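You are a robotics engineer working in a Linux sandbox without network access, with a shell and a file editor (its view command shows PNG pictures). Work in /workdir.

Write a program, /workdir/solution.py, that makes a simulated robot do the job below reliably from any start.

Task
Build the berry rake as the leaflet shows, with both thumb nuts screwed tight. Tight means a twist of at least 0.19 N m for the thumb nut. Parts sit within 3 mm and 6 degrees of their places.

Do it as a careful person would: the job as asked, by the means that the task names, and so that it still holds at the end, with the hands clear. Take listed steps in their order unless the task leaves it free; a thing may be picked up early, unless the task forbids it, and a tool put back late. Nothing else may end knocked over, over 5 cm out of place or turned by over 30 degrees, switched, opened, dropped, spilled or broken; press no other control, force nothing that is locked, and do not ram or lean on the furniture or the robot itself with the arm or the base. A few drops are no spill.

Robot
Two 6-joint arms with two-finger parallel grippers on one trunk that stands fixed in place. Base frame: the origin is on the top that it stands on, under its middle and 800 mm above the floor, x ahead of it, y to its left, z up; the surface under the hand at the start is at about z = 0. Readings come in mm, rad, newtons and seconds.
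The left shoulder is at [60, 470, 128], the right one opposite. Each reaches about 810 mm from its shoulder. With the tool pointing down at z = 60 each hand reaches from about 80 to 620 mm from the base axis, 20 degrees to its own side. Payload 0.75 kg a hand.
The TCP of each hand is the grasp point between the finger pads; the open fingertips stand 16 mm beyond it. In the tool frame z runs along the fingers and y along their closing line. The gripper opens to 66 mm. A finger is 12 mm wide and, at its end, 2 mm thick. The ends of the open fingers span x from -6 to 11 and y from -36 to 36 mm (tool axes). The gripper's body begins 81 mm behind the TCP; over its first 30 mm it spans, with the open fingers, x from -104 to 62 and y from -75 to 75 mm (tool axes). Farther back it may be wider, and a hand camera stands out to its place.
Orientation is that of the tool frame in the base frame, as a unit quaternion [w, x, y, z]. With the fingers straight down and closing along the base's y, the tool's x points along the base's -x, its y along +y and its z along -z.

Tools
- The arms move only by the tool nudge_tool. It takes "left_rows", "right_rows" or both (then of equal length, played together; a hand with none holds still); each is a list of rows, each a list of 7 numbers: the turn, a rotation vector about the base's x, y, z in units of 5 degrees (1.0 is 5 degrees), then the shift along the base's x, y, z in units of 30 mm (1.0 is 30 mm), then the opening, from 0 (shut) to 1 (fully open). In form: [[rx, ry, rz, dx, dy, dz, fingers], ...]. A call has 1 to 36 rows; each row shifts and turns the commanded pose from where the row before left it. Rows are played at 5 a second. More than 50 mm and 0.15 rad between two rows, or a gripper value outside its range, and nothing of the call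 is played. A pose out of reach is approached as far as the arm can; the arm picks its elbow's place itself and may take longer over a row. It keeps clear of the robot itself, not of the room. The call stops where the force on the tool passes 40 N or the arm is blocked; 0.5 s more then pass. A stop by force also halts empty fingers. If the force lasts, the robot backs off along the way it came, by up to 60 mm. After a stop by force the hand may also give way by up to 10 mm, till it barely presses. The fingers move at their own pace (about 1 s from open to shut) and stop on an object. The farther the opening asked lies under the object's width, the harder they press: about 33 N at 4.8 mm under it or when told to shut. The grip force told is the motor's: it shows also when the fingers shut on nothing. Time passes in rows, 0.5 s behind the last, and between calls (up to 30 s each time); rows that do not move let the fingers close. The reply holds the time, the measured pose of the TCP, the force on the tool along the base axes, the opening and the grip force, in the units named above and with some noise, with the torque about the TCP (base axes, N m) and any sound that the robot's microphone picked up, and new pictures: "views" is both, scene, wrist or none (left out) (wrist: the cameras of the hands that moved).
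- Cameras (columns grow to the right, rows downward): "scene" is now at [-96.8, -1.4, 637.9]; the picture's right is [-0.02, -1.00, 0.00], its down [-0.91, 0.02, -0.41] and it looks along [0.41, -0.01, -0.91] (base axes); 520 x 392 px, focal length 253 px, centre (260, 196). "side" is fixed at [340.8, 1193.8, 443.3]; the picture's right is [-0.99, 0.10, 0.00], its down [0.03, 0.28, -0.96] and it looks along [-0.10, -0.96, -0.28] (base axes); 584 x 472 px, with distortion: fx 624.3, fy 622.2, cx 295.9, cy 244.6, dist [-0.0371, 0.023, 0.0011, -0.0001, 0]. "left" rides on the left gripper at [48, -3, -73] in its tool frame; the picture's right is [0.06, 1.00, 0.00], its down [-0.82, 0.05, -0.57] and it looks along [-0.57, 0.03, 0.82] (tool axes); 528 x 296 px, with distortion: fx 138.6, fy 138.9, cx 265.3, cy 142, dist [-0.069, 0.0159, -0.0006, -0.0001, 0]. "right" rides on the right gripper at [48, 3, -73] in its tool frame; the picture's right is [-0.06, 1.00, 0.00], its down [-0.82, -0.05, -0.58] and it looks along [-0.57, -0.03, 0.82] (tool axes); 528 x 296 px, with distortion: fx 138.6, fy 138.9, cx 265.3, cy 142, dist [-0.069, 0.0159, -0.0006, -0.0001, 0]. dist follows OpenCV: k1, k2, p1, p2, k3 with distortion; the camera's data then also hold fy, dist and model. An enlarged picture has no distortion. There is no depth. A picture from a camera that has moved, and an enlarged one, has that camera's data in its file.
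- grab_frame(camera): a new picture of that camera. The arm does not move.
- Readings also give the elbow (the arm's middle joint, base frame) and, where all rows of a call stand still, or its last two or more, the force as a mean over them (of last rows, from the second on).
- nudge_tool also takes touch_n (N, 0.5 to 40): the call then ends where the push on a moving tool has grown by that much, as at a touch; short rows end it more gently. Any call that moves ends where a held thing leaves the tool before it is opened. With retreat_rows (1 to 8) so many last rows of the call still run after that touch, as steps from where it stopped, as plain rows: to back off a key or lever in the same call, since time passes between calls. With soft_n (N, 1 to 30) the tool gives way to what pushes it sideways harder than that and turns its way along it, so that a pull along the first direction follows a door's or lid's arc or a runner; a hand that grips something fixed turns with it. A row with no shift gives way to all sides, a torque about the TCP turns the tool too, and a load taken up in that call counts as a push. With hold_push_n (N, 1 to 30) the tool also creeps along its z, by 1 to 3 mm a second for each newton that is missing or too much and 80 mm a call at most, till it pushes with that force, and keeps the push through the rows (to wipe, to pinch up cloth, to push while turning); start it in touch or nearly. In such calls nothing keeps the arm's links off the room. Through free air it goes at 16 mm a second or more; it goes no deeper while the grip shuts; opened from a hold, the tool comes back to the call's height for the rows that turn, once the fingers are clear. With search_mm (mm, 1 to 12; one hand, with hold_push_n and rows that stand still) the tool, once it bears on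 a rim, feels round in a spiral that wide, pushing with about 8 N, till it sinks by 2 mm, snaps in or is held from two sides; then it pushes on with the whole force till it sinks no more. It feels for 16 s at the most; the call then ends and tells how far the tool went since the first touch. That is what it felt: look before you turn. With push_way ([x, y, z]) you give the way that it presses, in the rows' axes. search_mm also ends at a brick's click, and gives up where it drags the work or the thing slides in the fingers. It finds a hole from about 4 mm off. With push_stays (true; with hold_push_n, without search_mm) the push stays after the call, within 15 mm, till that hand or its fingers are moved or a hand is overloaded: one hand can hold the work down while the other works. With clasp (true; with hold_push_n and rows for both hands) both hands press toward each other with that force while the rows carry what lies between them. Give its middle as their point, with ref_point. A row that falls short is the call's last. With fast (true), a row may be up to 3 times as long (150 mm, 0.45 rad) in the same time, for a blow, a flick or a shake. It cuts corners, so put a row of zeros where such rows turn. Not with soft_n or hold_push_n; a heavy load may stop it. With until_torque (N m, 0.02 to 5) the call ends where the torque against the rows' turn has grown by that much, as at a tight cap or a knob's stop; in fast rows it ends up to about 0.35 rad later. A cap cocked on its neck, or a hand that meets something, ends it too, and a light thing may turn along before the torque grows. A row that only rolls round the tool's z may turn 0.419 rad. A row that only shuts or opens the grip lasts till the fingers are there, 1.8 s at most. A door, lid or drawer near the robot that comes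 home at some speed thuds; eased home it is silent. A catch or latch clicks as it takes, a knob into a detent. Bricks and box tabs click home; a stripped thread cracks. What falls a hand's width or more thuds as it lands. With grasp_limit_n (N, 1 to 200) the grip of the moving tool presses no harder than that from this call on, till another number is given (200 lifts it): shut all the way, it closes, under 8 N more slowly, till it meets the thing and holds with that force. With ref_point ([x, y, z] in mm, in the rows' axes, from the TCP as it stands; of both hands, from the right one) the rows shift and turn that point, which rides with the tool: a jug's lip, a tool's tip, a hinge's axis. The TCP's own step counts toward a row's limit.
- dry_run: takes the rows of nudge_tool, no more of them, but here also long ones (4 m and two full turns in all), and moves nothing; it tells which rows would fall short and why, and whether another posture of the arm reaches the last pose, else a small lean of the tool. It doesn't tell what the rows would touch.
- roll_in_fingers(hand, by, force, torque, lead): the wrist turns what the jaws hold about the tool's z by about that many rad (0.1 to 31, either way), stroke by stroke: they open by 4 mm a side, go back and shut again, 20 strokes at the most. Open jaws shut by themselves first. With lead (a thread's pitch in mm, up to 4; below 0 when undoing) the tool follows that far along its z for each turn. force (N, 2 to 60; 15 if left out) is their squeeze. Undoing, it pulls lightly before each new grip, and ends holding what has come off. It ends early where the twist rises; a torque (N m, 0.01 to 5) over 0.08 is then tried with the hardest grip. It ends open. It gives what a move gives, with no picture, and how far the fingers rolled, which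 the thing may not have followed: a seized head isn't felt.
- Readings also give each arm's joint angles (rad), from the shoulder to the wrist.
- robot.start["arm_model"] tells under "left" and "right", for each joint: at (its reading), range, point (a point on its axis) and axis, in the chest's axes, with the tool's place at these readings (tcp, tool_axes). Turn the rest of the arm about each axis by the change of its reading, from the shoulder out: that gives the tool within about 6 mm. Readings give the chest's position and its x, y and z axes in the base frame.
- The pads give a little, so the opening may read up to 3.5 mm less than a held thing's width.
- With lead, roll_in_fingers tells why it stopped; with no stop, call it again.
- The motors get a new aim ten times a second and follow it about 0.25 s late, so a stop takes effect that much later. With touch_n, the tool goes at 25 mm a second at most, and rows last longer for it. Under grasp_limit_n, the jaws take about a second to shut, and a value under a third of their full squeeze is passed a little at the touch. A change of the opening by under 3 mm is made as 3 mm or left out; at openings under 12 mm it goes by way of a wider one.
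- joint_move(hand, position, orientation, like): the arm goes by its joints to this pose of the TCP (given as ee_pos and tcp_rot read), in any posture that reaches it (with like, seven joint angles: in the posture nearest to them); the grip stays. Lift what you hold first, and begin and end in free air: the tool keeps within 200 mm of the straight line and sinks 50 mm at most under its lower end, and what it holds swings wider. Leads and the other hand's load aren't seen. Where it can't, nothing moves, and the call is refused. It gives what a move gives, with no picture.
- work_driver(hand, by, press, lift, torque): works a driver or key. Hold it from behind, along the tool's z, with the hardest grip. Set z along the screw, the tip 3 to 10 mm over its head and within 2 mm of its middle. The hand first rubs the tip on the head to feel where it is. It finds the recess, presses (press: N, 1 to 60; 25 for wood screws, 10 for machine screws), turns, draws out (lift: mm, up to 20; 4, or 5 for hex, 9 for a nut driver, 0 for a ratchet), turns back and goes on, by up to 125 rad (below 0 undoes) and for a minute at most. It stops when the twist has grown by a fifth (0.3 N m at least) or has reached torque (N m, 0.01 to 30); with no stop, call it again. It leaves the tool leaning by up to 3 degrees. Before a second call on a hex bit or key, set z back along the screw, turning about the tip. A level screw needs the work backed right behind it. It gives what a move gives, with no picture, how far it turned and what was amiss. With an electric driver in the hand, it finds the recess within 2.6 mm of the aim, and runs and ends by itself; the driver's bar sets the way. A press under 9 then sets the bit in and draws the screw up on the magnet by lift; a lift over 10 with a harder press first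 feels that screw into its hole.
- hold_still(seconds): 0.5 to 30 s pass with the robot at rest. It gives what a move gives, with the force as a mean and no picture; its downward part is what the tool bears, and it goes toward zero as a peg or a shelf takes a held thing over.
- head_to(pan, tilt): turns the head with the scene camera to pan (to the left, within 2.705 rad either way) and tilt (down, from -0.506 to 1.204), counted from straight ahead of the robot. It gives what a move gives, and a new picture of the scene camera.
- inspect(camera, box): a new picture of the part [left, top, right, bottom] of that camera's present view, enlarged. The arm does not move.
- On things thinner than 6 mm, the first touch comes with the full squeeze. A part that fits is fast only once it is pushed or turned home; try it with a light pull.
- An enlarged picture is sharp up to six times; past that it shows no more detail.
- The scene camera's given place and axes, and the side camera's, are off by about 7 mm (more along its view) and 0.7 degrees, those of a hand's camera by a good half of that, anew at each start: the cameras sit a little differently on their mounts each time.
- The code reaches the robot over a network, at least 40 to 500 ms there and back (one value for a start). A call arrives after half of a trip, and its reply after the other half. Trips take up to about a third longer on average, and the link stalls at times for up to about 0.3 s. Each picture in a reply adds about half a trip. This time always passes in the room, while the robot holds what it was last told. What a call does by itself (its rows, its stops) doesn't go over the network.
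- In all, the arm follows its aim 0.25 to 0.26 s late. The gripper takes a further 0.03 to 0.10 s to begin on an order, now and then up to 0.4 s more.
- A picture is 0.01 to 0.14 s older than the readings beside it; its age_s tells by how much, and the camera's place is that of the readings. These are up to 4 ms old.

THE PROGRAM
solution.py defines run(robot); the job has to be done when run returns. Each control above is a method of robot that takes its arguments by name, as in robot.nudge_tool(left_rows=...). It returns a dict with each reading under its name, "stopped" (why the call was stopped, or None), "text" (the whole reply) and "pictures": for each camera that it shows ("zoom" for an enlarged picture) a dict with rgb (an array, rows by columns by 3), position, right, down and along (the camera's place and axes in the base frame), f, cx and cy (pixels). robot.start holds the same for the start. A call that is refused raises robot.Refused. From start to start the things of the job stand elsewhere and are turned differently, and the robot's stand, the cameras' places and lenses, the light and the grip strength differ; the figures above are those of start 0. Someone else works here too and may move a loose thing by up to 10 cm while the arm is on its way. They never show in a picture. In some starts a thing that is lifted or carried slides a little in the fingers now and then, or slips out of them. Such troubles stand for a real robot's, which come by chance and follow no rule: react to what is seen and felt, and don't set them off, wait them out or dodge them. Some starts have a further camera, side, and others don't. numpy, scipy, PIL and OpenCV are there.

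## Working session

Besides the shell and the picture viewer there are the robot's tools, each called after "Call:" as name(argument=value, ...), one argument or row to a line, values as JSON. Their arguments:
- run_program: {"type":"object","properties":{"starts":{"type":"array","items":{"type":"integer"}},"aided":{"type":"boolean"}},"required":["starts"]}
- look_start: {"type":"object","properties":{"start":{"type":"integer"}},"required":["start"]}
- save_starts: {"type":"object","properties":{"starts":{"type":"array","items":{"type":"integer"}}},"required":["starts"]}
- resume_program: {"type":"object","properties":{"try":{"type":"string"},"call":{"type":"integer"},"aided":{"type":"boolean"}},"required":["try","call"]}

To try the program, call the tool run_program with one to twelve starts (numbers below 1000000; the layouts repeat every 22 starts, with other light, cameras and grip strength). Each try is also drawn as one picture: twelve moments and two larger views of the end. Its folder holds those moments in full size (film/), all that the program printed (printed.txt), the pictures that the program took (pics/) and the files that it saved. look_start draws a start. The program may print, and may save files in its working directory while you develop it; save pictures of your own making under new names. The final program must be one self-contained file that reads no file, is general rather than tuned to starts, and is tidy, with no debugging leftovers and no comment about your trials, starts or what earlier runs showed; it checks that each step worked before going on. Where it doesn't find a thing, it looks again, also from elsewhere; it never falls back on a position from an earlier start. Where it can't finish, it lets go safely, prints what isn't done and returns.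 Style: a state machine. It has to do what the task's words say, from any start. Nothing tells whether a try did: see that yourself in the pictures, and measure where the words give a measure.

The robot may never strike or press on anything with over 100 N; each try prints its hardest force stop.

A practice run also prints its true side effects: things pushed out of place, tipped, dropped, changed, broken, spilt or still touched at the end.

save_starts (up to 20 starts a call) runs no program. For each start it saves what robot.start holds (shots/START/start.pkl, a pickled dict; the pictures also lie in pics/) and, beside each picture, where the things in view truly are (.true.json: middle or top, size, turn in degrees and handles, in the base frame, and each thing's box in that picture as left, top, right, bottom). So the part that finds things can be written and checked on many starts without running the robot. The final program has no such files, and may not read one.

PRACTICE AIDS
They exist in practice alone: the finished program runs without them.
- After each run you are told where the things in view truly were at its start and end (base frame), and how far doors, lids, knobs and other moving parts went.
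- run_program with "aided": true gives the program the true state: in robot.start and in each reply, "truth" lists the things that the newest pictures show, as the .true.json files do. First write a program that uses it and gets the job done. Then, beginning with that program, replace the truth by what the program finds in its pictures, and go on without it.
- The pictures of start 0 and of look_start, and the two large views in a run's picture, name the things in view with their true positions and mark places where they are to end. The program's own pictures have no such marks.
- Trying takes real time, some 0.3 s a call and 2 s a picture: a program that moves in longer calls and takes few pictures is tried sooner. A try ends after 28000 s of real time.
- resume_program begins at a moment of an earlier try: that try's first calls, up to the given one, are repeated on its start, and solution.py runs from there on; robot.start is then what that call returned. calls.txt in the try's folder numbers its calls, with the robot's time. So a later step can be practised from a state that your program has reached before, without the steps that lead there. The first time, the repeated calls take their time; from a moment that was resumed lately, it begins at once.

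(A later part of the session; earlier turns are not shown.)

```bash
cd /workdir && cat src/70_hand.py | sed -n 330,610p
```

```text
        return apply(tool @ self.arm.in_hand, self.arm.held.shape.cloud)[:, 2].min() - BOARD_TOP

    def set_down(self, place):
        """Sets the held part down at a free place on the board."""
        arm = self.arm
        self.travel(self.above(place @ inv(arm.in_hand), 25, 12))
        seen = self.sight_held(needed=False)
        if seen:
            arm.settle(shifted(place, z=6) @ inv(arm.in_hand), (3, 3, 1.5), tries=4)
        self.sink(self.lowest(arm.tool) - self.pinch.gap + (1.5 if seen else 12), 4.0)
        self.ease()
        self.let_go()

    def square_up(self, place):
        """Presses the held part's lower edge on the board, so that it turns back between the pads."""
        tool = place @ self.pinch.tool
        self.vain_presses += 1
        self.travel(self.above(tool, 12 - self.lowest(tool), 5 - self.lowest(tool)))
        self.sink(self.arm.tool[2, 3] - tool[2, 3] + 3, 14.0)
        self.ease()
        self.rise(25, 5.0)
        self.sight_held()
        if not self.askew():
            self.vain_presses = 0

    # ---- fitting

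    def holding_at(self, place):
        """The tool's pose that has the held part at this pose in the body's frame."""
        return self.world.body @ place @ inv(self.arm.in_hand)

    def held_points(self, points):
        """Where points of the held part are, in the body's frame."""
        return apply(inv(self.world.body) @ self.arm.tool @ self.arm.in_hand, points)

    def heights_over(self, seat):
        return self.held_points(self.arm.held.kind.marks)[:, 2] - seat[2, 3]

    def sight_both(self):
        close = [self.arm.view()]
        self.sight_held(more=close)
        self.sight_rake(close)

    def line_up(self, place, within, marks=None):
        marks = self.arm.held.kind.marks if marks is None else marks
        return self.arm.settle(self.holding_at(place), within, apply(self.arm.in_hand, marks), 16)

    def hover(self, place):
        """Brings the held part just over a place in the rake and measures both anew."""
        part = self.arm.held
        peek = part.kind.peek
        for _ in range(3):
            expected = self.holding_at(place)
            self.travel(self.above(self.holding_at(shifted(place, x=-peek)), 14 if peek else 26, 6))
            self.sight_both()
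            if not self.can_set(self.world.body @ place, 6):
                raise Setback('the %s cannot be put in as it lies in the fingers' % part.name)
            change = twist_between(expected, self.holding_at(place))
            if np.linalg.norm(change[3:]) < 12 and np.linalg.norm(change[:3]) < np.radians(10):
                break
        self.arm.move(self.above(self.holding_at(place), 14, 6), 10.0)
        self.line_up(shifted(place, z=4), (1.5, 1.5, 1.5))
        (self.sight_held if peek else self.sight_both)()

    def fit_on(self, seat):
        """Lowers the held part over its pegs or studs, or into its notches, and eases it past where it catches."""
        arm, kind = self.arm, self.arm.held.kind
        low, leeway = self.pinch.gap or kind.proud - 1.5, 3.6
        for dx, dy in ((0, 0), (0, 0), (-0.8, 0), (0.8, 0), (0, 0.8), (0, -0.8)):
            self.hover(shifted(seat, z=kind.entry))
            start = kind.entry + 2
            for firmness in (7.0, 12.0, 12.0):
                self.line_up(shifted(seat, dx, dy, start), (kind.play, kind.play, 1.0))
                self.sink(self.heights_over(seat).mean() - low, firmness)
                self.ease()
                self.check_hold()
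                self.sight_held()
                height = self.heights_over(seat).max()
                if height < low + leeway:
                    return
                if height >= kind.entry - 4:
                    break
                start, leeway = height + 4, min(leeway + 0.4, 4.8)
            self.lift_out(seat)
        raise Setback('the %s does not go on' % arm.held.name)

    def lift_out(self, seat):
        """Draws the held part straight up, clear of what it was to go on."""
        self.rise(max(self.arm.held.kind.entry + 6 - self.heights_over(seat).min(), 6), 4.0)
        self.check_hold()

    def slot_in(self, seat):
        """Dips the tongue's front corner into the slot, slides it to the slot's end and lets the rest down."""
        arm, front = self.arm, SIDE_TONGUE[0]

        def dipped(pitch, back, depth, aside=0.0):
            return seat @ pose(front[0] + back, aside, SLOT_DEPTH - depth) @ pose(ry=-pitch) @ pose(-front[0])

        def behind():
            return apply(inv(seat), self.held_points(front))[0] - front[0]

        def let_down(aside):
            """True once both corners are down; one that stays up is drawn toward the middle of the slot."""
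            self.free = arm.bias()
            for pitch, back, depth in ((5, 1.5, 5), (5, -1, 5.3), (3.5, -1.5, 5.6), (2, -2, 5.8), (0, -2, 6)):
                arm.move(self.holding_at(dipped(pitch, min(back, behind() - 0.6), depth, aside)))
            for _ in range(4):
                heights = self.heights_over(seat)
                self.sink(max(heights[0], heights.mean()) + 0.3)
                self.ease()
                self.sight_held()
                front_up, rear_up = self.heights_over(seat)
                if max(front_up, rear_up) < 3.5:
                    return True
                if min(front_up, rear_up) > SLOT_DEPTH - 1.5:
                    break
                way = (self.world.body @ seat)[:3, 0] * (-2.0 if rear_up > front_up + 1 else 2.5)
                arm.move(shifted(arm.tool, *way))
            return False

        self.hover(dipped(5, 4, 0))
        for aside in (0, 0, 0.6, -0.6, 0, 1.1, -1.1, 0, 0.6, -0.6):
            self.line_up(dipped(5, 4, -1.5, aside), (1.5, 0.35, 0.9), [front, (15, 0, 0)])
            self.sink(self.heights_over(seat)[0] - SLOT_DEPTH + 4.5)
            self.ease()
            self.check_hold()
            if self.heights_over(seat)[0] < SLOT_DEPTH - 2.5 and let_down(aside):
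                return
            self.lift_out(seat)
            self.sight_both()
            if self.askew():
                break
        raise Setback('the %s does not go in' % arm.held.name)

    def check_seated(self, part, seat):
        """Looks at a part just fitted; returns the twist by which it is off its seat."""
        part.T = self.world.body @ seat
        view = self.view_of(part.shape, part.T)
        self.sight_rake([view], part)
        part.T = self.world.body @ seat
        if not self.sight_part(part, spread(2, 1.5, 1.5, 3), view):
            raise Setback('the %s does not show in its seat' % part.name)
        return twist_between(self.world.body @ seat, part.T, part.middle())

    def axle_touch(self):
        """The tool's pose, in the body's frame, that holds this hand's end of the gate's axle flush with the side.

        The shut fingertips reach in under the top board, and their edge spans the notch.
        """
        arm, world, end = self.arm, self.world, self.arm.side
        for lean, swing, yaw in product((66, 58, 74), (0, 20, -20, 40), (0, 180)):
            touch = shifted(GATE_SEAT, 0, AXLE_END * end, -1.5) @ pose(rx=-lean * end, ry=swing) @ grasp(0, 0, 0, yaw)
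            way = [world.body @ shifted(touch, 0, out * end, up) for out, up in ((20, 0), (20, 50), (0, 0))]
            if all(arm.solve(T, 5.0) is not None for T in way) and world.clearance(arm.cloud(way[0], 0)) > 12:
                return touch
        raise Setback("the gate's axle is out of reach")

    def push_axle(self):
        """Pushes the gate's axle back in where it stands out toward this hand."""
        arm, world, touch = self.arm, self.world, self.axle_touch()
        gate, body, end = world.parts['gate'], world.body, arm.side
        arm.grip(0)
        self.travel(body @ shifted(touch, y=20 * end))
        for out, sigma in ((11, spread(2, 2, 5, 5)), (6, spread(1, 1, 1.5, 1.5))):
            fit = Fitter([arm.view()], world.rake(gate), body, sigma, arm.finger_masks(), arm.tool[:3, 3]).search(100)
            if not fit.good(0.38, 60):
                raise Setback('the rake does not show beside the fingers')
            body = fit.T
            arm.settle(body @ shifted(touch, y=out * end), (1, 1, 0.7))
        arm.settle(body @ touch, (1.5, 0.4, 1), tries=6)
        arm.move(body @ shifted(touch, y=20 * end), 8.0)

    # ---- screwing

    def nut_grip(self, seat, height):
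        """The tool's pose in the middle of a stroke, round a nut that far over its seat; None if out of reach."""
        for yaw in (-90 * self.arm.side, 90 * self.arm.side):
            middle = self.world.body @ pose(*seat[:3, 3], rz=yaw) @ pose(z=6.5 + 0.8 * height + TIP_Z, ry=180)
            ends = (middle @ pose(rz=32), shifted(middle, z=22) @ pose(rz=-32))
            if all(self.arm.solve(end) is not None for end in ends):
                return middle
        return None

    def go_over_nut(self, nut):
        self.arm.order = self.ROUND_NUT
        self.travel(self.above(self.nut_grip(nut.seat, THREAD_LENGTH), 30, 18))

    def sight_nut(self, nut):
        """Looks at a nut on its stud; returns its height over the seat and the tool's pose for turning it."""
        off = self.check_seated(nut, nut.seat)
        if np.hypot(*off[3:5]) > 2.5 or not -2 < off[5] < THREAD_LENGTH + 2.5:
            raise Setback('the %s is not on its stud' % nut.name)
        height = float(np.clip(off[5], 0, THREAD_LENGTH))
        tool = self.nut_grip(nut.seat, height)
        if tool is None:
            raise Setback('the %s has gone out of reach' % nut.name)
        return height, shifted(tool, *off[3:5])

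    def surround(self, tool):
        """Brings the open fingers round the nut; with its joints left slack, the hand doesn't creep in a stroke."""
        arm, tip = self.arm, [(0, 0, TIP_Z)]

        def miss():
            return np.abs(apply(arm.tool, tip) - apply(tool, tip)).max()

        arm.roll_freely(np.degrees(turn_vector(inv(arm.tool) @ tool)[2]))
        if arm.tool[2, 3] > tool[2, 3] + 8:
            arm.settle(shifted(tool, z=14), (1, 1, 2), tip)
            self.sink(arm.tool[2, 3] - tool[2, 3] - 1, 5.0)
            self.ease()
        if miss() > 1.8:
            arm.settle(tool, (1.2, 1.2, 1.2), tip, 6)
            arm.relax(arm.bias())
        if miss() > 6.5:
            raise Setback('the fingers did not get round the nut')

    def stroke(self, tool, sweep, pace, torque, press=0.0):
        """Turns the nut clockwise once, from this pose of the tool on; True where the torque ends it."""
        arm = self.arm
        self.surround(tool)
        free = arm.bias()
        if abs(arm.grip(0) - self.ON_NUT) > 1.6:
            raise Setback('the fingers shut to %.1f mm on the nut' % arm.opening)
        if press:
            self.sink(4, press, 2.0, 2.5 * press)
        stopped = arm.roll(sweep, pace, until_torque=torque)
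        if press or stopped:
            self.free = free
            self.ease()
        arm.grip(self.ROUND_NUT)
        if stopped and 'torque' not in stopped:
            raise Setback('the wrist was stopped: %s' % stopped)
        return bool(stopped)

    def run_down(self, nut):
        """Screws the nut down till about one turn is left, looking after each turn."""
        for _ in range(int(THREAD_LENGTH / THREAD_PITCH) + 4):
            height, tool = self.sight_nut(nut)
            if height < 1.5 * THREAD_PITCH:
                return
            for _ in range(6):
                if self.stroke(tool @ pose(rz=-30), 60, 15.1, 0.12):
                    break
        raise Setback('the %s does not run down' % nut.name)

    def snug(self, nut):
        """Holds the loose rake down lightly and turns the nut on, till the torque rises or the rake turns along."""
        for attempt in range(18):
            before = self.world.body
            _, tool = self.sight_nut(nut)
            if attempt and self.turned_along(before) or self.stroke(tool @ pose(rz=-30), 60, 6.1, 0.08, 3.0):
                return
        raise Setback('the %s does not come to bear' % nut.name)

    def turned_along(self, before):
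        """Whether the rake has gone round with the nut since it stood at this pose."""
        return yaw_of(inv(before) @ self.world.body) < -2.5

    def tighten(self, nut, stops):
        """Presses the rake down and turns the nut by two flats; True once the full torque has ended so many strokes.

        It presses harder where the rake turns along. Fingers that keep slipping press less,
        and are asked for less of a margin over the torque that counts as tight.
        """
        press = 6.0
        for attempt in range(20):
            before = self.world.body
            _, tool = self.sight_nut(nut)
            if attempt and self.turned_along(before):
                press = min(press + 2, 10)
            elif attempt > 3:
                press = max(press - 0.7, 3)
            start = yaw_of(inv(tool) @ nut.T) % NUT_FACET - 30
            margin = float(np.interp(attempt, (4, 9), (0.03, 0.004)))
            stops -= self.stroke(tool @ pose(rz=start), 16, 1.0, TIGHT + margin, press)
            if not stops:
                return True
        return False
```

```bash
cd /workdir && cat src/60_plan.py && cat src/30_kinds.py
```

```text
# ---------------------------------------------------------------- planning

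# The seat tells that the goal is in the rake; with no goal, the part is lifted for the other hand to take.
Transfer = namedtuple('Transfer', 'cost part arm pinch start goal seat')


def within_reach(arm, T):
    """T, drawn toward the shoulder as far as the arm needs; None if that doesn't help."""
    inward = unit(arm.shoulder[:2] - T[:2, 3])
    for distance in (0, 10, 20, 35, 50, 75, 100, 140, 190):
        nearer = shifted(T, *(inward * distance))
        if arm.solve(nearer) is not None:
            return nearer
    return None


def elbow_room(world, arm, q):
    """How far the hand and its load keep from all else at these joint angles."""
    by_foot = arm.foot_room(q, max(arm.opening, arm.order))
    return min(world.clearance(arm.cloud(arm.true_tool(q)), arm.held), by_foot + 10)


def ascent(arm, T, height):
    """The corners of the way up from T to a height: as far as the arm reaches straight up, and drawn in from there."""
    lifts = [shifted(T, z=lift) for lift in np.arange(height - T[2, 3], 0, -8)] + [T]
    return next((above for above in lifts if arm.solve(above) is not None), None), within_reach(arm, lifts[0])


def route(world, arm, goal):
    """The lowest way up, across and down to the goal that keeps clear, as lists of joint angles.

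    Near its ends it need keep no clearer than the ends are.
    """
    room = 18.0 if arm.held is None else 24.0
    best = (-np.inf, -np.inf, None)
    for extra in (0, 15, 30, 45, 60, 80, 105, 135, 170, 210, 260, 320):
        height = min(arm.tool[2, 3], goal[2, 3]) + extra
        (up, start), (over, end) = ascent(arm, arm.tool, height), ascent(arm, goal, height)
        if start is None or end is None or over is None:
            continue
        legs = [[arm.q] if up is None else arm.line(None, up), arm.line(up, start, 15), arm.line(start, end, 30),
                arm.line(end, over, 15), arm.line(over, goal)]
        if any(leg is None for leg in legs):
            continue
        needs = [min(elbow_room(world, arm, q) - 2, room) for q in (arm.q, legs[0][-1], legs[3][-1], legs[4][-1])]
        pieces = zip(legs + [legs[1][-1:]], needs[:2] + [room] + needs[2:] + [room])
        spare = min(elbow_room(world, arm, q) - need for leg, need in pieces for q in leg)
        if spare - extra / 200 > best[0]:
            best = (spare - extra / 200, room + spare - min(9, needs[0] - 2, needs[3] - 2), legs)
        if spare >= 0:
            break
    _, margin, legs = best
    if margin < 0:
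        raise Setback('no clear way')
    return legs[:1] + [leg for before, leg in zip(legs, legs[1:]) if not np.allclose(before[-1], leg[-1])]


def effort(world, arm, part, T, pinch, lift):
    """What it costs this arm to hold the part at T with this pinch and lift it; None where it can't."""
    tool = T @ pinch.tool
    if tool[2, 2] > -np.cos(np.radians(50)) or abs(tool[2, 1]) > 0.4:
        return None
    q = None if arm.solve(shifted(tool, z=lift), 1.0) is None else arm.solve(tool, 1.0)
    if q is None:
        return None
    fingers = gripper_cloud(min(pinch.width + 8, arm.FULL_OPENING))
    gap = min(world.clearance(apply(shifted(tool, z=up), fingers), part) for up in (0, 12, 30))
    by_foot = arm.foot_room(q, pinch.width + 14)
    stretch = np.linalg.norm(apply(tool, (0, 0, -200)) - arm.shoulder)
    strain = max(0, stretch - 550) / 20 + 0.3 * max(0, abs(q[5]) - 2) + 4 * abs(tool[2, 1]) + max(0, 14 - by_foot) / 2
    return None if gap < 1.5 or by_foot < -2 else max(0, 6 - gap) + strain


def alike(part, T):
    """The poses that can't be told from T."""
    return [T @ pose(rz=turn) for turn in part.kind.turns]


def apart(held, pinch):
    """Whether a second gripper can come in to its pinch beside the one that holds the part."""
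    first = (held.tool, held.width + 9)
    seconds = [(pinch.tool @ pose(z=-back), pinch.width + 10) for back in (0, 25, 55)]
    pairs = [pair for second in seconds for pair in permutations([first, second])]
    return all(shape.distance(apply(inv(T) @ tool, gripper_cloud(opening))) > 7
               for (tool, opening), other in pairs for shape, T in gripper_shapes(*other))


class Planner:
    """Chooses hand and pinch for the parts as they lie now."""
    DETOUR = 9.0

    def __init__(self, world, arms, failed=()):
        """failed lists the transfers that have gone wrong; grips like theirs count as dearer."""
        self.world, self.arms, self.known = world, arms, {}
        self.failed = [(plan.arm, plan.start @ plan.pinch.tool) for plan in failed]

    def distrust(self, arm, tool):
        twists = [twist_between(tried, tool) for other, tried in self.failed if other is arm]
        return 3.0 * sum(np.linalg.norm(twist[:3]) < 0.2 and np.linalg.norm(twist[3:]) < 10 for twist in twists)

    def cheapest(self, arm, part, T, pinch, lift):
        """The least effort over the poses like T, with that pose; None if none serves."""
        key = (arm, part, T.tobytes(), id(pinch), lift)
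            costs = [(effort(self.world, arm, part, like, pinch, lift), like) for like in alike(part, T)]
            costs = [(cost + self.distrust(arm, like @ pinch.tool) + 2 * (n > 0 and part.shape is not NUT), like)
                     for n, (cost, like) in enumerate(costs) if cost is not None]
            self.known[key] = min(costs, key=lambda c: c[0], default=None)

    def delivery(self, arm, part, pinch, goal, seat):
        """The effort of setting the part down at the goal, with its pose there and that pose in the rake; or None."""
        lift = 20 if seat is None else part.kind.entry + 10 - pinch.gap
        found = self.cheapest(arm, part, shifted(goal @ pinch.lie, z=pinch.gap), pinch, lift)
        return found and (*found, None if seat is None else inv(self.world.body) @ shifted(found[1], z=-pinch.gap))

    def transfer(self, part, start, goal, seat=None, limit=np.inf):
        """The best way for one hand to take the part from start to goal, or None."""
        best = None
        for pinch in sorted(part.kind.pinches, key=lambda p: p.cost):
            if pinch.cost >= limit or (part.shape is NUT and seat is not None and tilt_of(pinch.tool) < 175):
                continue
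            for arm in self.arms:
                taking = self.cheapest(arm, part, start, pinch, 25)
                giving = taking and self.delivery(arm, part, pinch, goal, seat)
                cost = giving and pinch.cost + taking[0] + giving[0]
                if giving and cost < limit:
                    limit, best = cost, Transfer(cost, part, arm, pinch, taking[1], *giving[1:])
        return best

    def free_places(self, part, turns):
        """Poses in which the part would lie on the board with room around it, the handiest first."""
        world = self.world
        spots = [apply(world.board, (x, y, 0)) for x in (-65, 0) for y in range(-280, 321, 40)]
        spots = [spot for spot in spots if all(np.linalg.norm((spot - arm.shoulder)[:2]) > 225 for arm in self.arms)]
        for spot in sorted(spots, key=lambda spot: np.hypot(spot[0] - 200, spot[1] + 40)):
            for turn in turns:
                T = resting(part.shape, world.board @ turn, spot, BOARD_TOP)
                if (all(map(world.on_board, apply(T, part.shape.corners))) and not world.in_the_way(part, T)
                        and world.room(apply(T, part.shape.cloud), part) > 20):
                    yield T

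    def stations(self, part, turns):
        """Places to leave the part for another grip, as (pose, seat or None); a side can only stand in a slot."""
        world = self.world
        if part.shape is SIDE:
            places = [(world.body @ seat, seat) for seat in SIDE_SEATS.values()]
            sides = [p for p in world.parts.values() if p.shape is SIDE and p.T is not None]
            return [(T, seat) for T, seat in places if all(np.linalg.norm(p.T[:3, 3] - T[:3, 3]) > 20 for p in sides)]
        return [] if part.shape is GATE else [(T, None) for T in islice(self.free_places(part, turns), 8)]

    def way_down(self, arm, pinch):
        """The free place on the board that suits the part in this arm's hand best, held with that pinch; or None."""
        part, as_held = arm.held, frame((pose(ry=180) @ inv(pinch.tool))[:3, :3], np.zeros(3))
        for lie, gap in ((pinch.lie, pinch.gap), (as_held, pinch.gap), (as_held, pinch.gap + 6)):
            turns = [pose(rz=yaw) @ lie for yaw in range(0, 360, 45)]
            places = [shifted(T, z=gap) for T in islice(self.free_places(part, turns), 80)]
            costs = [(effort(self.world, arm, part, T, pinch, 30), T) for T in places]
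            costs = [(cost + np.linalg.norm((T - arm.tool)[:2, 3]) / 200, T) for cost, T in costs if cost is not None]
            if costs:
                return min(costs, key=lambda c: c[0])[1]
        return None

    def aside(self, part):
        """A transfer that sets the part down, upright if it can, out of the way."""
        for tilt in (0, 90) if part.shape is NUT else (0,):
            turns = [pose(ry=tilt, rz=yaw) for yaw in (0, 90, 180, 270)[:1 if part.shape is NUT and not tilt else 4]]
            best = None
            for station, in_rake in self.stations(part, turns):
                best = self.transfer(part, part.T, station, in_rake, np.inf if best is None else best.cost - 1) or best
            if best:
                return best
        return None

    def meeting_place(self, part, giver, held, taker, pinch):
        """A pose of the part in the air at which both hands reach their pinches, each from its own side; or None."""
        a, b = held.tool[:3, 2], pinch.tool[:3, 2]
        up, across = unit(-a - b), unit(a - b)
        fork = frame(np.c_[np.cross(across, up), across, up], (held.tool + pinch.tool)[:3, 3] / 2)
        tools = ((giver, held.tool), (taker, pinch.tool),
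                 (giver, held.tool @ pose(z=-50)), (taker, pinch.tool @ pose(z=-55)))
        cloud = np.vstack([part.shape.cloud] + [apply(tool, gripper_cloud(Arm.FULL_OPENING)) for _, tool in tools[:2]])
        for z, x, yaw, tilt in product((160, 200, 250, 300), (220, 170), (0, 35, -35), (0, 15, -15)):
            T = pose(x, 0, z, rx=tilt, rz=yaw + 90 * (1 + giver.side)) @ inv(fork)
            postures = (arm.solve(T @ tool, 15.0) for arm, tool in tools)
            if all(q is not None and q[4] > 0.42 and abs(q[3]) < 1.7 and abs(q[5]) < 2.8 for q in postures):
                if self.world.clearance(apply(T, cloud), part) > 27:
                    return T
        return None

    def take_over(self, part, giver, held, seat):
        """The best transfer by which the other hand takes the part from the giver to seat or station; or None."""
        taker = next(arm for arm in self.arms if arm is not giver)
        goals = [(0, self.world.body @ seat, seat)]
        goals += [(self.DETOUR, *station) for station in self.stations(part, [pose(rz=yaw) for yaw in (0, 90, -90)])]
        options = [(pinch.cost + extra + giving[0], pinch, giving) for pinch in part.kind.pinches if apart(held, pinch)
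                   for extra, goal, in_rake in goals
                   for giving in [self.delivery(taker, part, pinch, goal, in_rake)] if giving]
        tried = set()
        for cost, pinch, giving in sorted(options, key=lambda option: option[0]):
            if id(pinch) not in tried and len(tried) < 8:
                tried.add(id(pinch))
                place = self.meeting_place(part, giver, held, taker, pinch)
                if place is not None:
                    return Transfer(cost + place[2, 3] / 40, part, taker, pinch, place, *giving[1:])
        return None

    def rescue(self, part, seat):
        """The best way to lift a part that has fallen over: for the other hand to take, or else to lay it clear."""
        takings = [(pinch.cost + taking[0], arm, pinch, taking[1]) for pinch in part.kind.rescues for arm in self.arms
                   for taking in [self.cheapest(arm, part, part.T, pinch, 25)] if taking]
        limit, best = np.inf, None
        for cost, arm, pinch, start in sorted(takings, key=lambda taking: taking[0]):
            second = cost + 4 < limit and self.take_over(part, arm, pinch, seat)
            cost += second.cost if second else 10 * self.DETOUR
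            if cost < limit:
                limit, best = cost, Transfer(cost, part, arm, pinch, start, None, None)
        return best

    def step(self, parts, seat):
        """The next transfer toward fitting one of these parts: straight there, by a station or by the other hand."""
        goal = self.world.body @ seat
        plans = [self.transfer(part, part.T, goal, seat) for part in parts]
        best = min(filter(None, plans), key=lambda plan: plan.cost, default=None)
        limit = np.inf if best is None else best.cost - self.DETOUR
        for part in parts:
            turns = [pose(rz=yaw) for yaw in ((0,) if part.shape is NUT else (0, 90, -90))]
            for station, in_rake in self.stations(part, turns) if limit > 0 else ():
                second = self.transfer(part, station, goal, seat, limit)
                first = second and self.transfer(part, part.T, station, in_rake, limit - second.cost)
                if first:
                    limit, best = first.cost + second.cost - 1, first
        for part in parts:
            best = best or self.aside(part) or self.rescue(part, seat)
        return best


# ---------------------------------------------------------------- how each sort of part is handled

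# Fingertips that reach under a part let it go from a little way up: the gap.
# The lie is how the part is turned for the pinch.
Pinch = namedtuple('Pinch', 'tool width cost gap lie', defaults=[0.0, np.eye(4)])
LEANS = (0, 15, -15, 30, -30, 42, -42)
GATE_FLAT = pose(ry=84)


def pinches(x, z, width, yaws, leans, cost=0.0, y=0.0, gap=0.0):
    """Ways to hold a part, as tool poses in its frame; a leaning fingertip stays as low as an upright one."""
    return [Pinch(grasp(x, y, z + 4 * abs(np.sin(np.radians(lean))), yaw, lean), width, cost + abs(lean) / 10, gap)
            for yaw in yaws for lean in leans]


def lying(lie, ways):
    """Pinches that are given for a part turned so, in its own frame."""
    return [pinch._replace(tool=inv(lie) @ pinch.tool, lie=lie) for pinch in ways]


def comb_pinches():
    """Across its bar, near the middle."""
    return [pinch for y in (0, 14, -14, 24, -24) for pinch in pinches(0, 7, 21.8, (90, -90), LEANS, abs(y) / 12, y)]


def comb_rescues():
    """On its back, the tines leave room only for a fingertip's corner; on its spine, they go between the fingers."""
    return [pinch for y in (0, 14, -14)
            for pinch in lying(COMB_TWIN.turn, pinches(0, 8.5, 21.8, (90, -90), (42, -42), abs(y) / 12, y))
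            + lying(pose(ry=90), pinches(7, -3, 14, (90, -90), LEANS[:5], abs(y) / 12, y))]


def side_pinches():
    """By its faces, just under the upper edge."""
    return [pinch for x in (2, -6, -14)
            for pinch in pinches(x, 42 + min(x + 6, 0) * 0.45, 8, (0, 180), LEANS, (2 - x) / 4)]


def side_rescues():
    """From edge to edge, behind the place where the other hand takes it."""
    return [pinch for k in (1, -1) for x, y, width in ((36, 28, 56), (50, 28, 56), (63, 28, 56), (80, 33.1, 45.8))
            for pinch in lying(pose(rx=90 * k), pinches(x, -1.5, width, (0, 180), LEANS[:5], x / 20, -k * y))]


def gate_pinches():
    """By its rod; one that lies flat is taken from edge to edge, put in as it lay, and swings down when it is let go.

    The finger at the flap's thin edge is held a little lower than the other.
    """
    return ([pinch for y in (0, 20, -20) for pinch in pinches(0, -3.5, 8.5, (90, -90), LEANS, abs(y) / 6, y)]
            + lying(GATE_FLAT @ pose(ry=3), pinches(-12.8, 0.5, 34.1, (90, -90), LEANS, 10.0)))


def gate_rescues():
    """By a pin, which stands out beyond whatever the gate lies on or against; the wrist leans away from the flap."""
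    ways = [pinch for k in (1, -1) for y in (63, -63)
            for pinch in pinches(0, -0.5, 5.5, (90 * k,), np.sign(-k * y) * np.array([0, 15, 30]), y=y, gap=4.0)]
    return [pinch._replace(lie=GATE_FLAT) for swing in (62, 73, 84, 95, 106) for pinch in lying(pose(ry=swing), ways)]


def top_pinches():
    """From edge to edge, best with the fingertips reaching under it."""
    return pinches(0, -4, 58, (90, -90), LEANS, gap=6.0) + pinches(0, 2.5, 58, (90, -90), LEANS, 4.0)


def handle_rescues():
    """By an end of its grip: the upper one where it lies on its side, either where it lies on the grip."""
    ends = [pinch for x in (32, -32) for pinch in pinches(x, -41, 22, (0, 180), LEANS, y=-31.4)]
    return lying(pose(ry=55), pinches(20.1, 51, 22, (0, 180), LEANS)) + lying(pose(rx=138), ends)


def nut_pinches():
    """Across two flats of the rim, the deeper the better; an upright tool has the nut on its own axis."""
    return [Pinch(pose(z=z, rz=yaw) @ pose(ry=180 - lean) @ pose(z=depth - TIP_Z), 25.5, cost + abs(lean) / 10)
            for z, depth, cost in ((11, 7.5, 0), (11, 3, 8), (13, 2, 10)) for yaw in (0, 180)
            for lean in (0, 15, -15, 30, -30, 45, -45, 60, -60, 90, -90, 135, -135, 180)]


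@dataclass
class Kind:
    shape: Shape
    colours: tuple              # its materials; it is sought by the first
    pinches: list
    marks: list                 # the points that have to meet their counterparts
    entry: float                # height over the seat at which they do
    play: float                 # how far off they may then be
    rests: list                 # the ways it can lie, as turns about x and y
    turns: tuple = (0,)         # turns about z that leave it the same
    peek: float = 0.0           # how far in front of its seat it is held so as not to hide the studs
    proud: float = 0.0          # height over the seat at which it comes to rest
    spin: float = 0.0           # how far it may be turned about its z without that showing from afar
    rescues: list = ()          # pinches that lift it, for the other hand or a better place, when it has fallen over
    twin: Twin = None

    @property
    def material(self):
        return self.colours[0]


KINDS = {
    'comb': Kind(COMB, ('steel',), comb_pinches(), [(0, 35, 0), (0, -35, 0)], 18, 0.6,
                 [(0, 0), (0, 90)], rescues=comb_rescues(), twin=COMB_TWIN),
    'side': Kind(SIDE, ('red',), side_pinches(), SIDE_TONGUE, SLOT_DEPTH, 0.4,
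                 [(0, 0), (90, 0), (-90, 0)], rescues=side_rescues()),
    'gate': Kind(GATE, ('blue',), gate_pinches(), [(0, 65, 0), (0, -65, 0)], 8, 0.9,
                 [(0, 0), (0, 55), (0, 84), (0, 108)], (0, 180), rescues=gate_rescues(), twin=GATE_TWIN),
    'top': Kind(TOP, ('wood',), top_pinches(), [(15, 50, 0), (15, -50, 0)], 32, 0.5,
                [(0, 0)], peek=60, twin=TOP_TWIN),
    'handle': Kind(HANDLE, ('blue', 'red'), pinches(0, 42, 22, (0, 180), LEANS), [(0, 50, 0), (0, -50, 0)], 22, 0.6,
                   [(0, 0), (0, 55), (138, 0)], (0, 180), peek=32, rescues=handle_rescues()),
    'nut': Kind(NUT, ('brass',), nut_pinches(), [(0, 0, 0)], 16, 0.5,
                [(0, 0), (0, 35), (0, 90), (0, 180)], tuple(range(0, 360, NUT_FACET)), proud=THREAD_LENGTH, spin=10.0),
}


class Part:
    def __init__(self, name, kind):
        self.name, self.kind = name, KINDS[kind]
        self.shape = self.kind.shape
        self.T = None           # where it was last seen
        self.seat = None        # its pose in the body's frame, once it is fitted there
        self.screwed = self.tight = False
        self.leads = []         # where to look first once it is missed
        self.doubtful = False   # whether it may be the other way round than T says

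    def loose(self):
        """Whether it is known to lie somewhere outside the rake."""
        return self.T is not None and self.seat is None

    def middle(self):
        return apply(self.T, self.shape.middle)


class World:
    """The parts board, the rake's body and the parts, in the base frame."""
    MAST = Shape([rod((0, 0, 0), (-45, 0, 640), 32, weight=0), lathe([(50, 0), (50, 25)], weight=0)])

    def __init__(self):
        self.board = self.body = None
        self.other_hand = []    # its shapes, while the hands are near each other
        self.parts = {name: Part(name, name.split()[-1])
                      for name in ('comb', 'near side', 'far side', 'gate', 'top', 'handle', 'first nut', 'second nut')}

    def lay_out(self, board):
        """Expects the parts that have a holder in it."""
        self.board, self.body = board, board @ BODY_HOME
        homes = zip(('near side', 'far side', 'gate', 'top', 'handle'), SIDE_HOMES + (GATE_HOME, TOP_HOME, HANDLE_HOME))
        for name, home in homes:
            self.parts[name].T = board @ home

    def move_body(self, T):
        self.body = T
        for part in self.parts.values():
            if part.seat is not None:
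                part.T = T @ part.seat

    def rake(self, without=None):
        """The rake as far as it is built, in the body's frame."""
        fitted = [(p.shape, p.seat) for p in self.parts.values() if p.seat is not None and p is not without]
        return [(BODY, np.eye(4))] + fitted

    def standing(self, without=None):
        parts = [(p.shape, p.T) for p in self.parts.values() if p.T is not None and p is not without]
        return [(BOARD, self.board), (BODY, self.body)] + parts + self.other_hand

    def of_like_colour(self, part):
        """The other things known that are partly of this part's material."""
        material = part.kind.material
        others = [p for p in self.parts.values() if p is not part and p.T is not None and material in p.kind.colours]
        return [(p.shape, p.T) for p in others] + ([(BODY, self.body)] if material == 'wood' else [])

    def on_board(self, point, margin=0.0):
        return bool(BOARD.solids[0].holds(apply(inv(self.board), [(point[0], point[1], 5)]), margin)[0])

    def levels(self, view, uv, radius):
        """The heights at which a thing of that radius, seen at this pixel, may lie: on board, table or rake."""
        point = view.on_level(uv, BOARD_TOP + 7)
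        found = list({BOARD_TOP * self.on_board(point, margin) for margin in (radius, -radius)})
        tops = []
        for shape, seat in self.rake():
            T = self.body @ seat
            for solid in shape.rough:
                top = apply(T, solid.points)[:, 2].max()
                if solid.holds(apply(inv(T), [view.on_level(uv, top + 7) - (0, 0, 8)]), 2.0)[0]:
                    tops.append(top)
        return found + sorted(set(np.round(tops)))[-2:]

    def landing(self, part, T):
        """The pose T, lowered till the part meets something."""
        while self.clearance(apply(T, part.shape.cloud), part) > 2:
            T = shifted(T, z=-2)
        return T

    def settled(self, part, T):
        """The pose T, put right where it shows a gate that lies about flat on the ground."""
        swing = np.degrees(np.arctan2(-T[2, 0], T[2, 2]))
        off = swing - np.sign(swing) * tilt_of(GATE_FLAT)
        if part.shape is not GATE or abs(off) > 12:
            return T
        flat = twisted(T, np.r_[-np.radians(off) * T[:3, 1], 0, 0, 0], apply(T, GATE.middle))
        gap = self.over_ground(apply(flat, GATE.cloud))
        return shifted(flat, z=-gap) if -8 < gap < 3 else T

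    def in_the_way(self, part, T):
        """Whether a part lying at T is on the ground that the finished rake takes up, or hard by it."""
        x, y, _ = apply(inv(self.body) @ T, part.shape.cloud).T
        return bool(((x > -140) & (x < 60) & (np.abs(y) < 84)).any())

    def in_workspace(self, point):
        x, y, _ = apply(inv(self.board), point)
        return -280 < x < 150 and -400 < y < 520

    def over_ground(self, cloud):
        """How far the points keep over the board and the table."""
        x, y, z = apply(inv(self.board), cloud).T
        return (z - BOARD_TOP * ((np.abs(x) < BOARD.high[0] - 2) & (np.abs(y) < BOARD.high[1] - 2))).min()

    def room(self, cloud, without=None):
        """How far the points keep from the holders, the rake and the parts; below zero where they reach into one."""
        things = [(HOLDERS, self.board)] + self.standing(without)[1:]
        return min(shape.distance(apply(inv(T), cloud)) for shape, T in things)

    def clearance(self, cloud, without=None):
        """How far the points keep from all that stands here, and from the clutter behind and beside the board."""
        local = apply(inv(self.board), cloud)
        x, y, z = local.T
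        behind = (127 + 0.6 * z - x).min() / 1.17
        beside = min(np.maximum(y + 385, z - 240).min(), np.maximum(520 - y, z - 120).min())
        return min(z.min(), behind, beside, BOARD.distance(local), self.MAST.distance(cloud), self.room(cloud, without))
```

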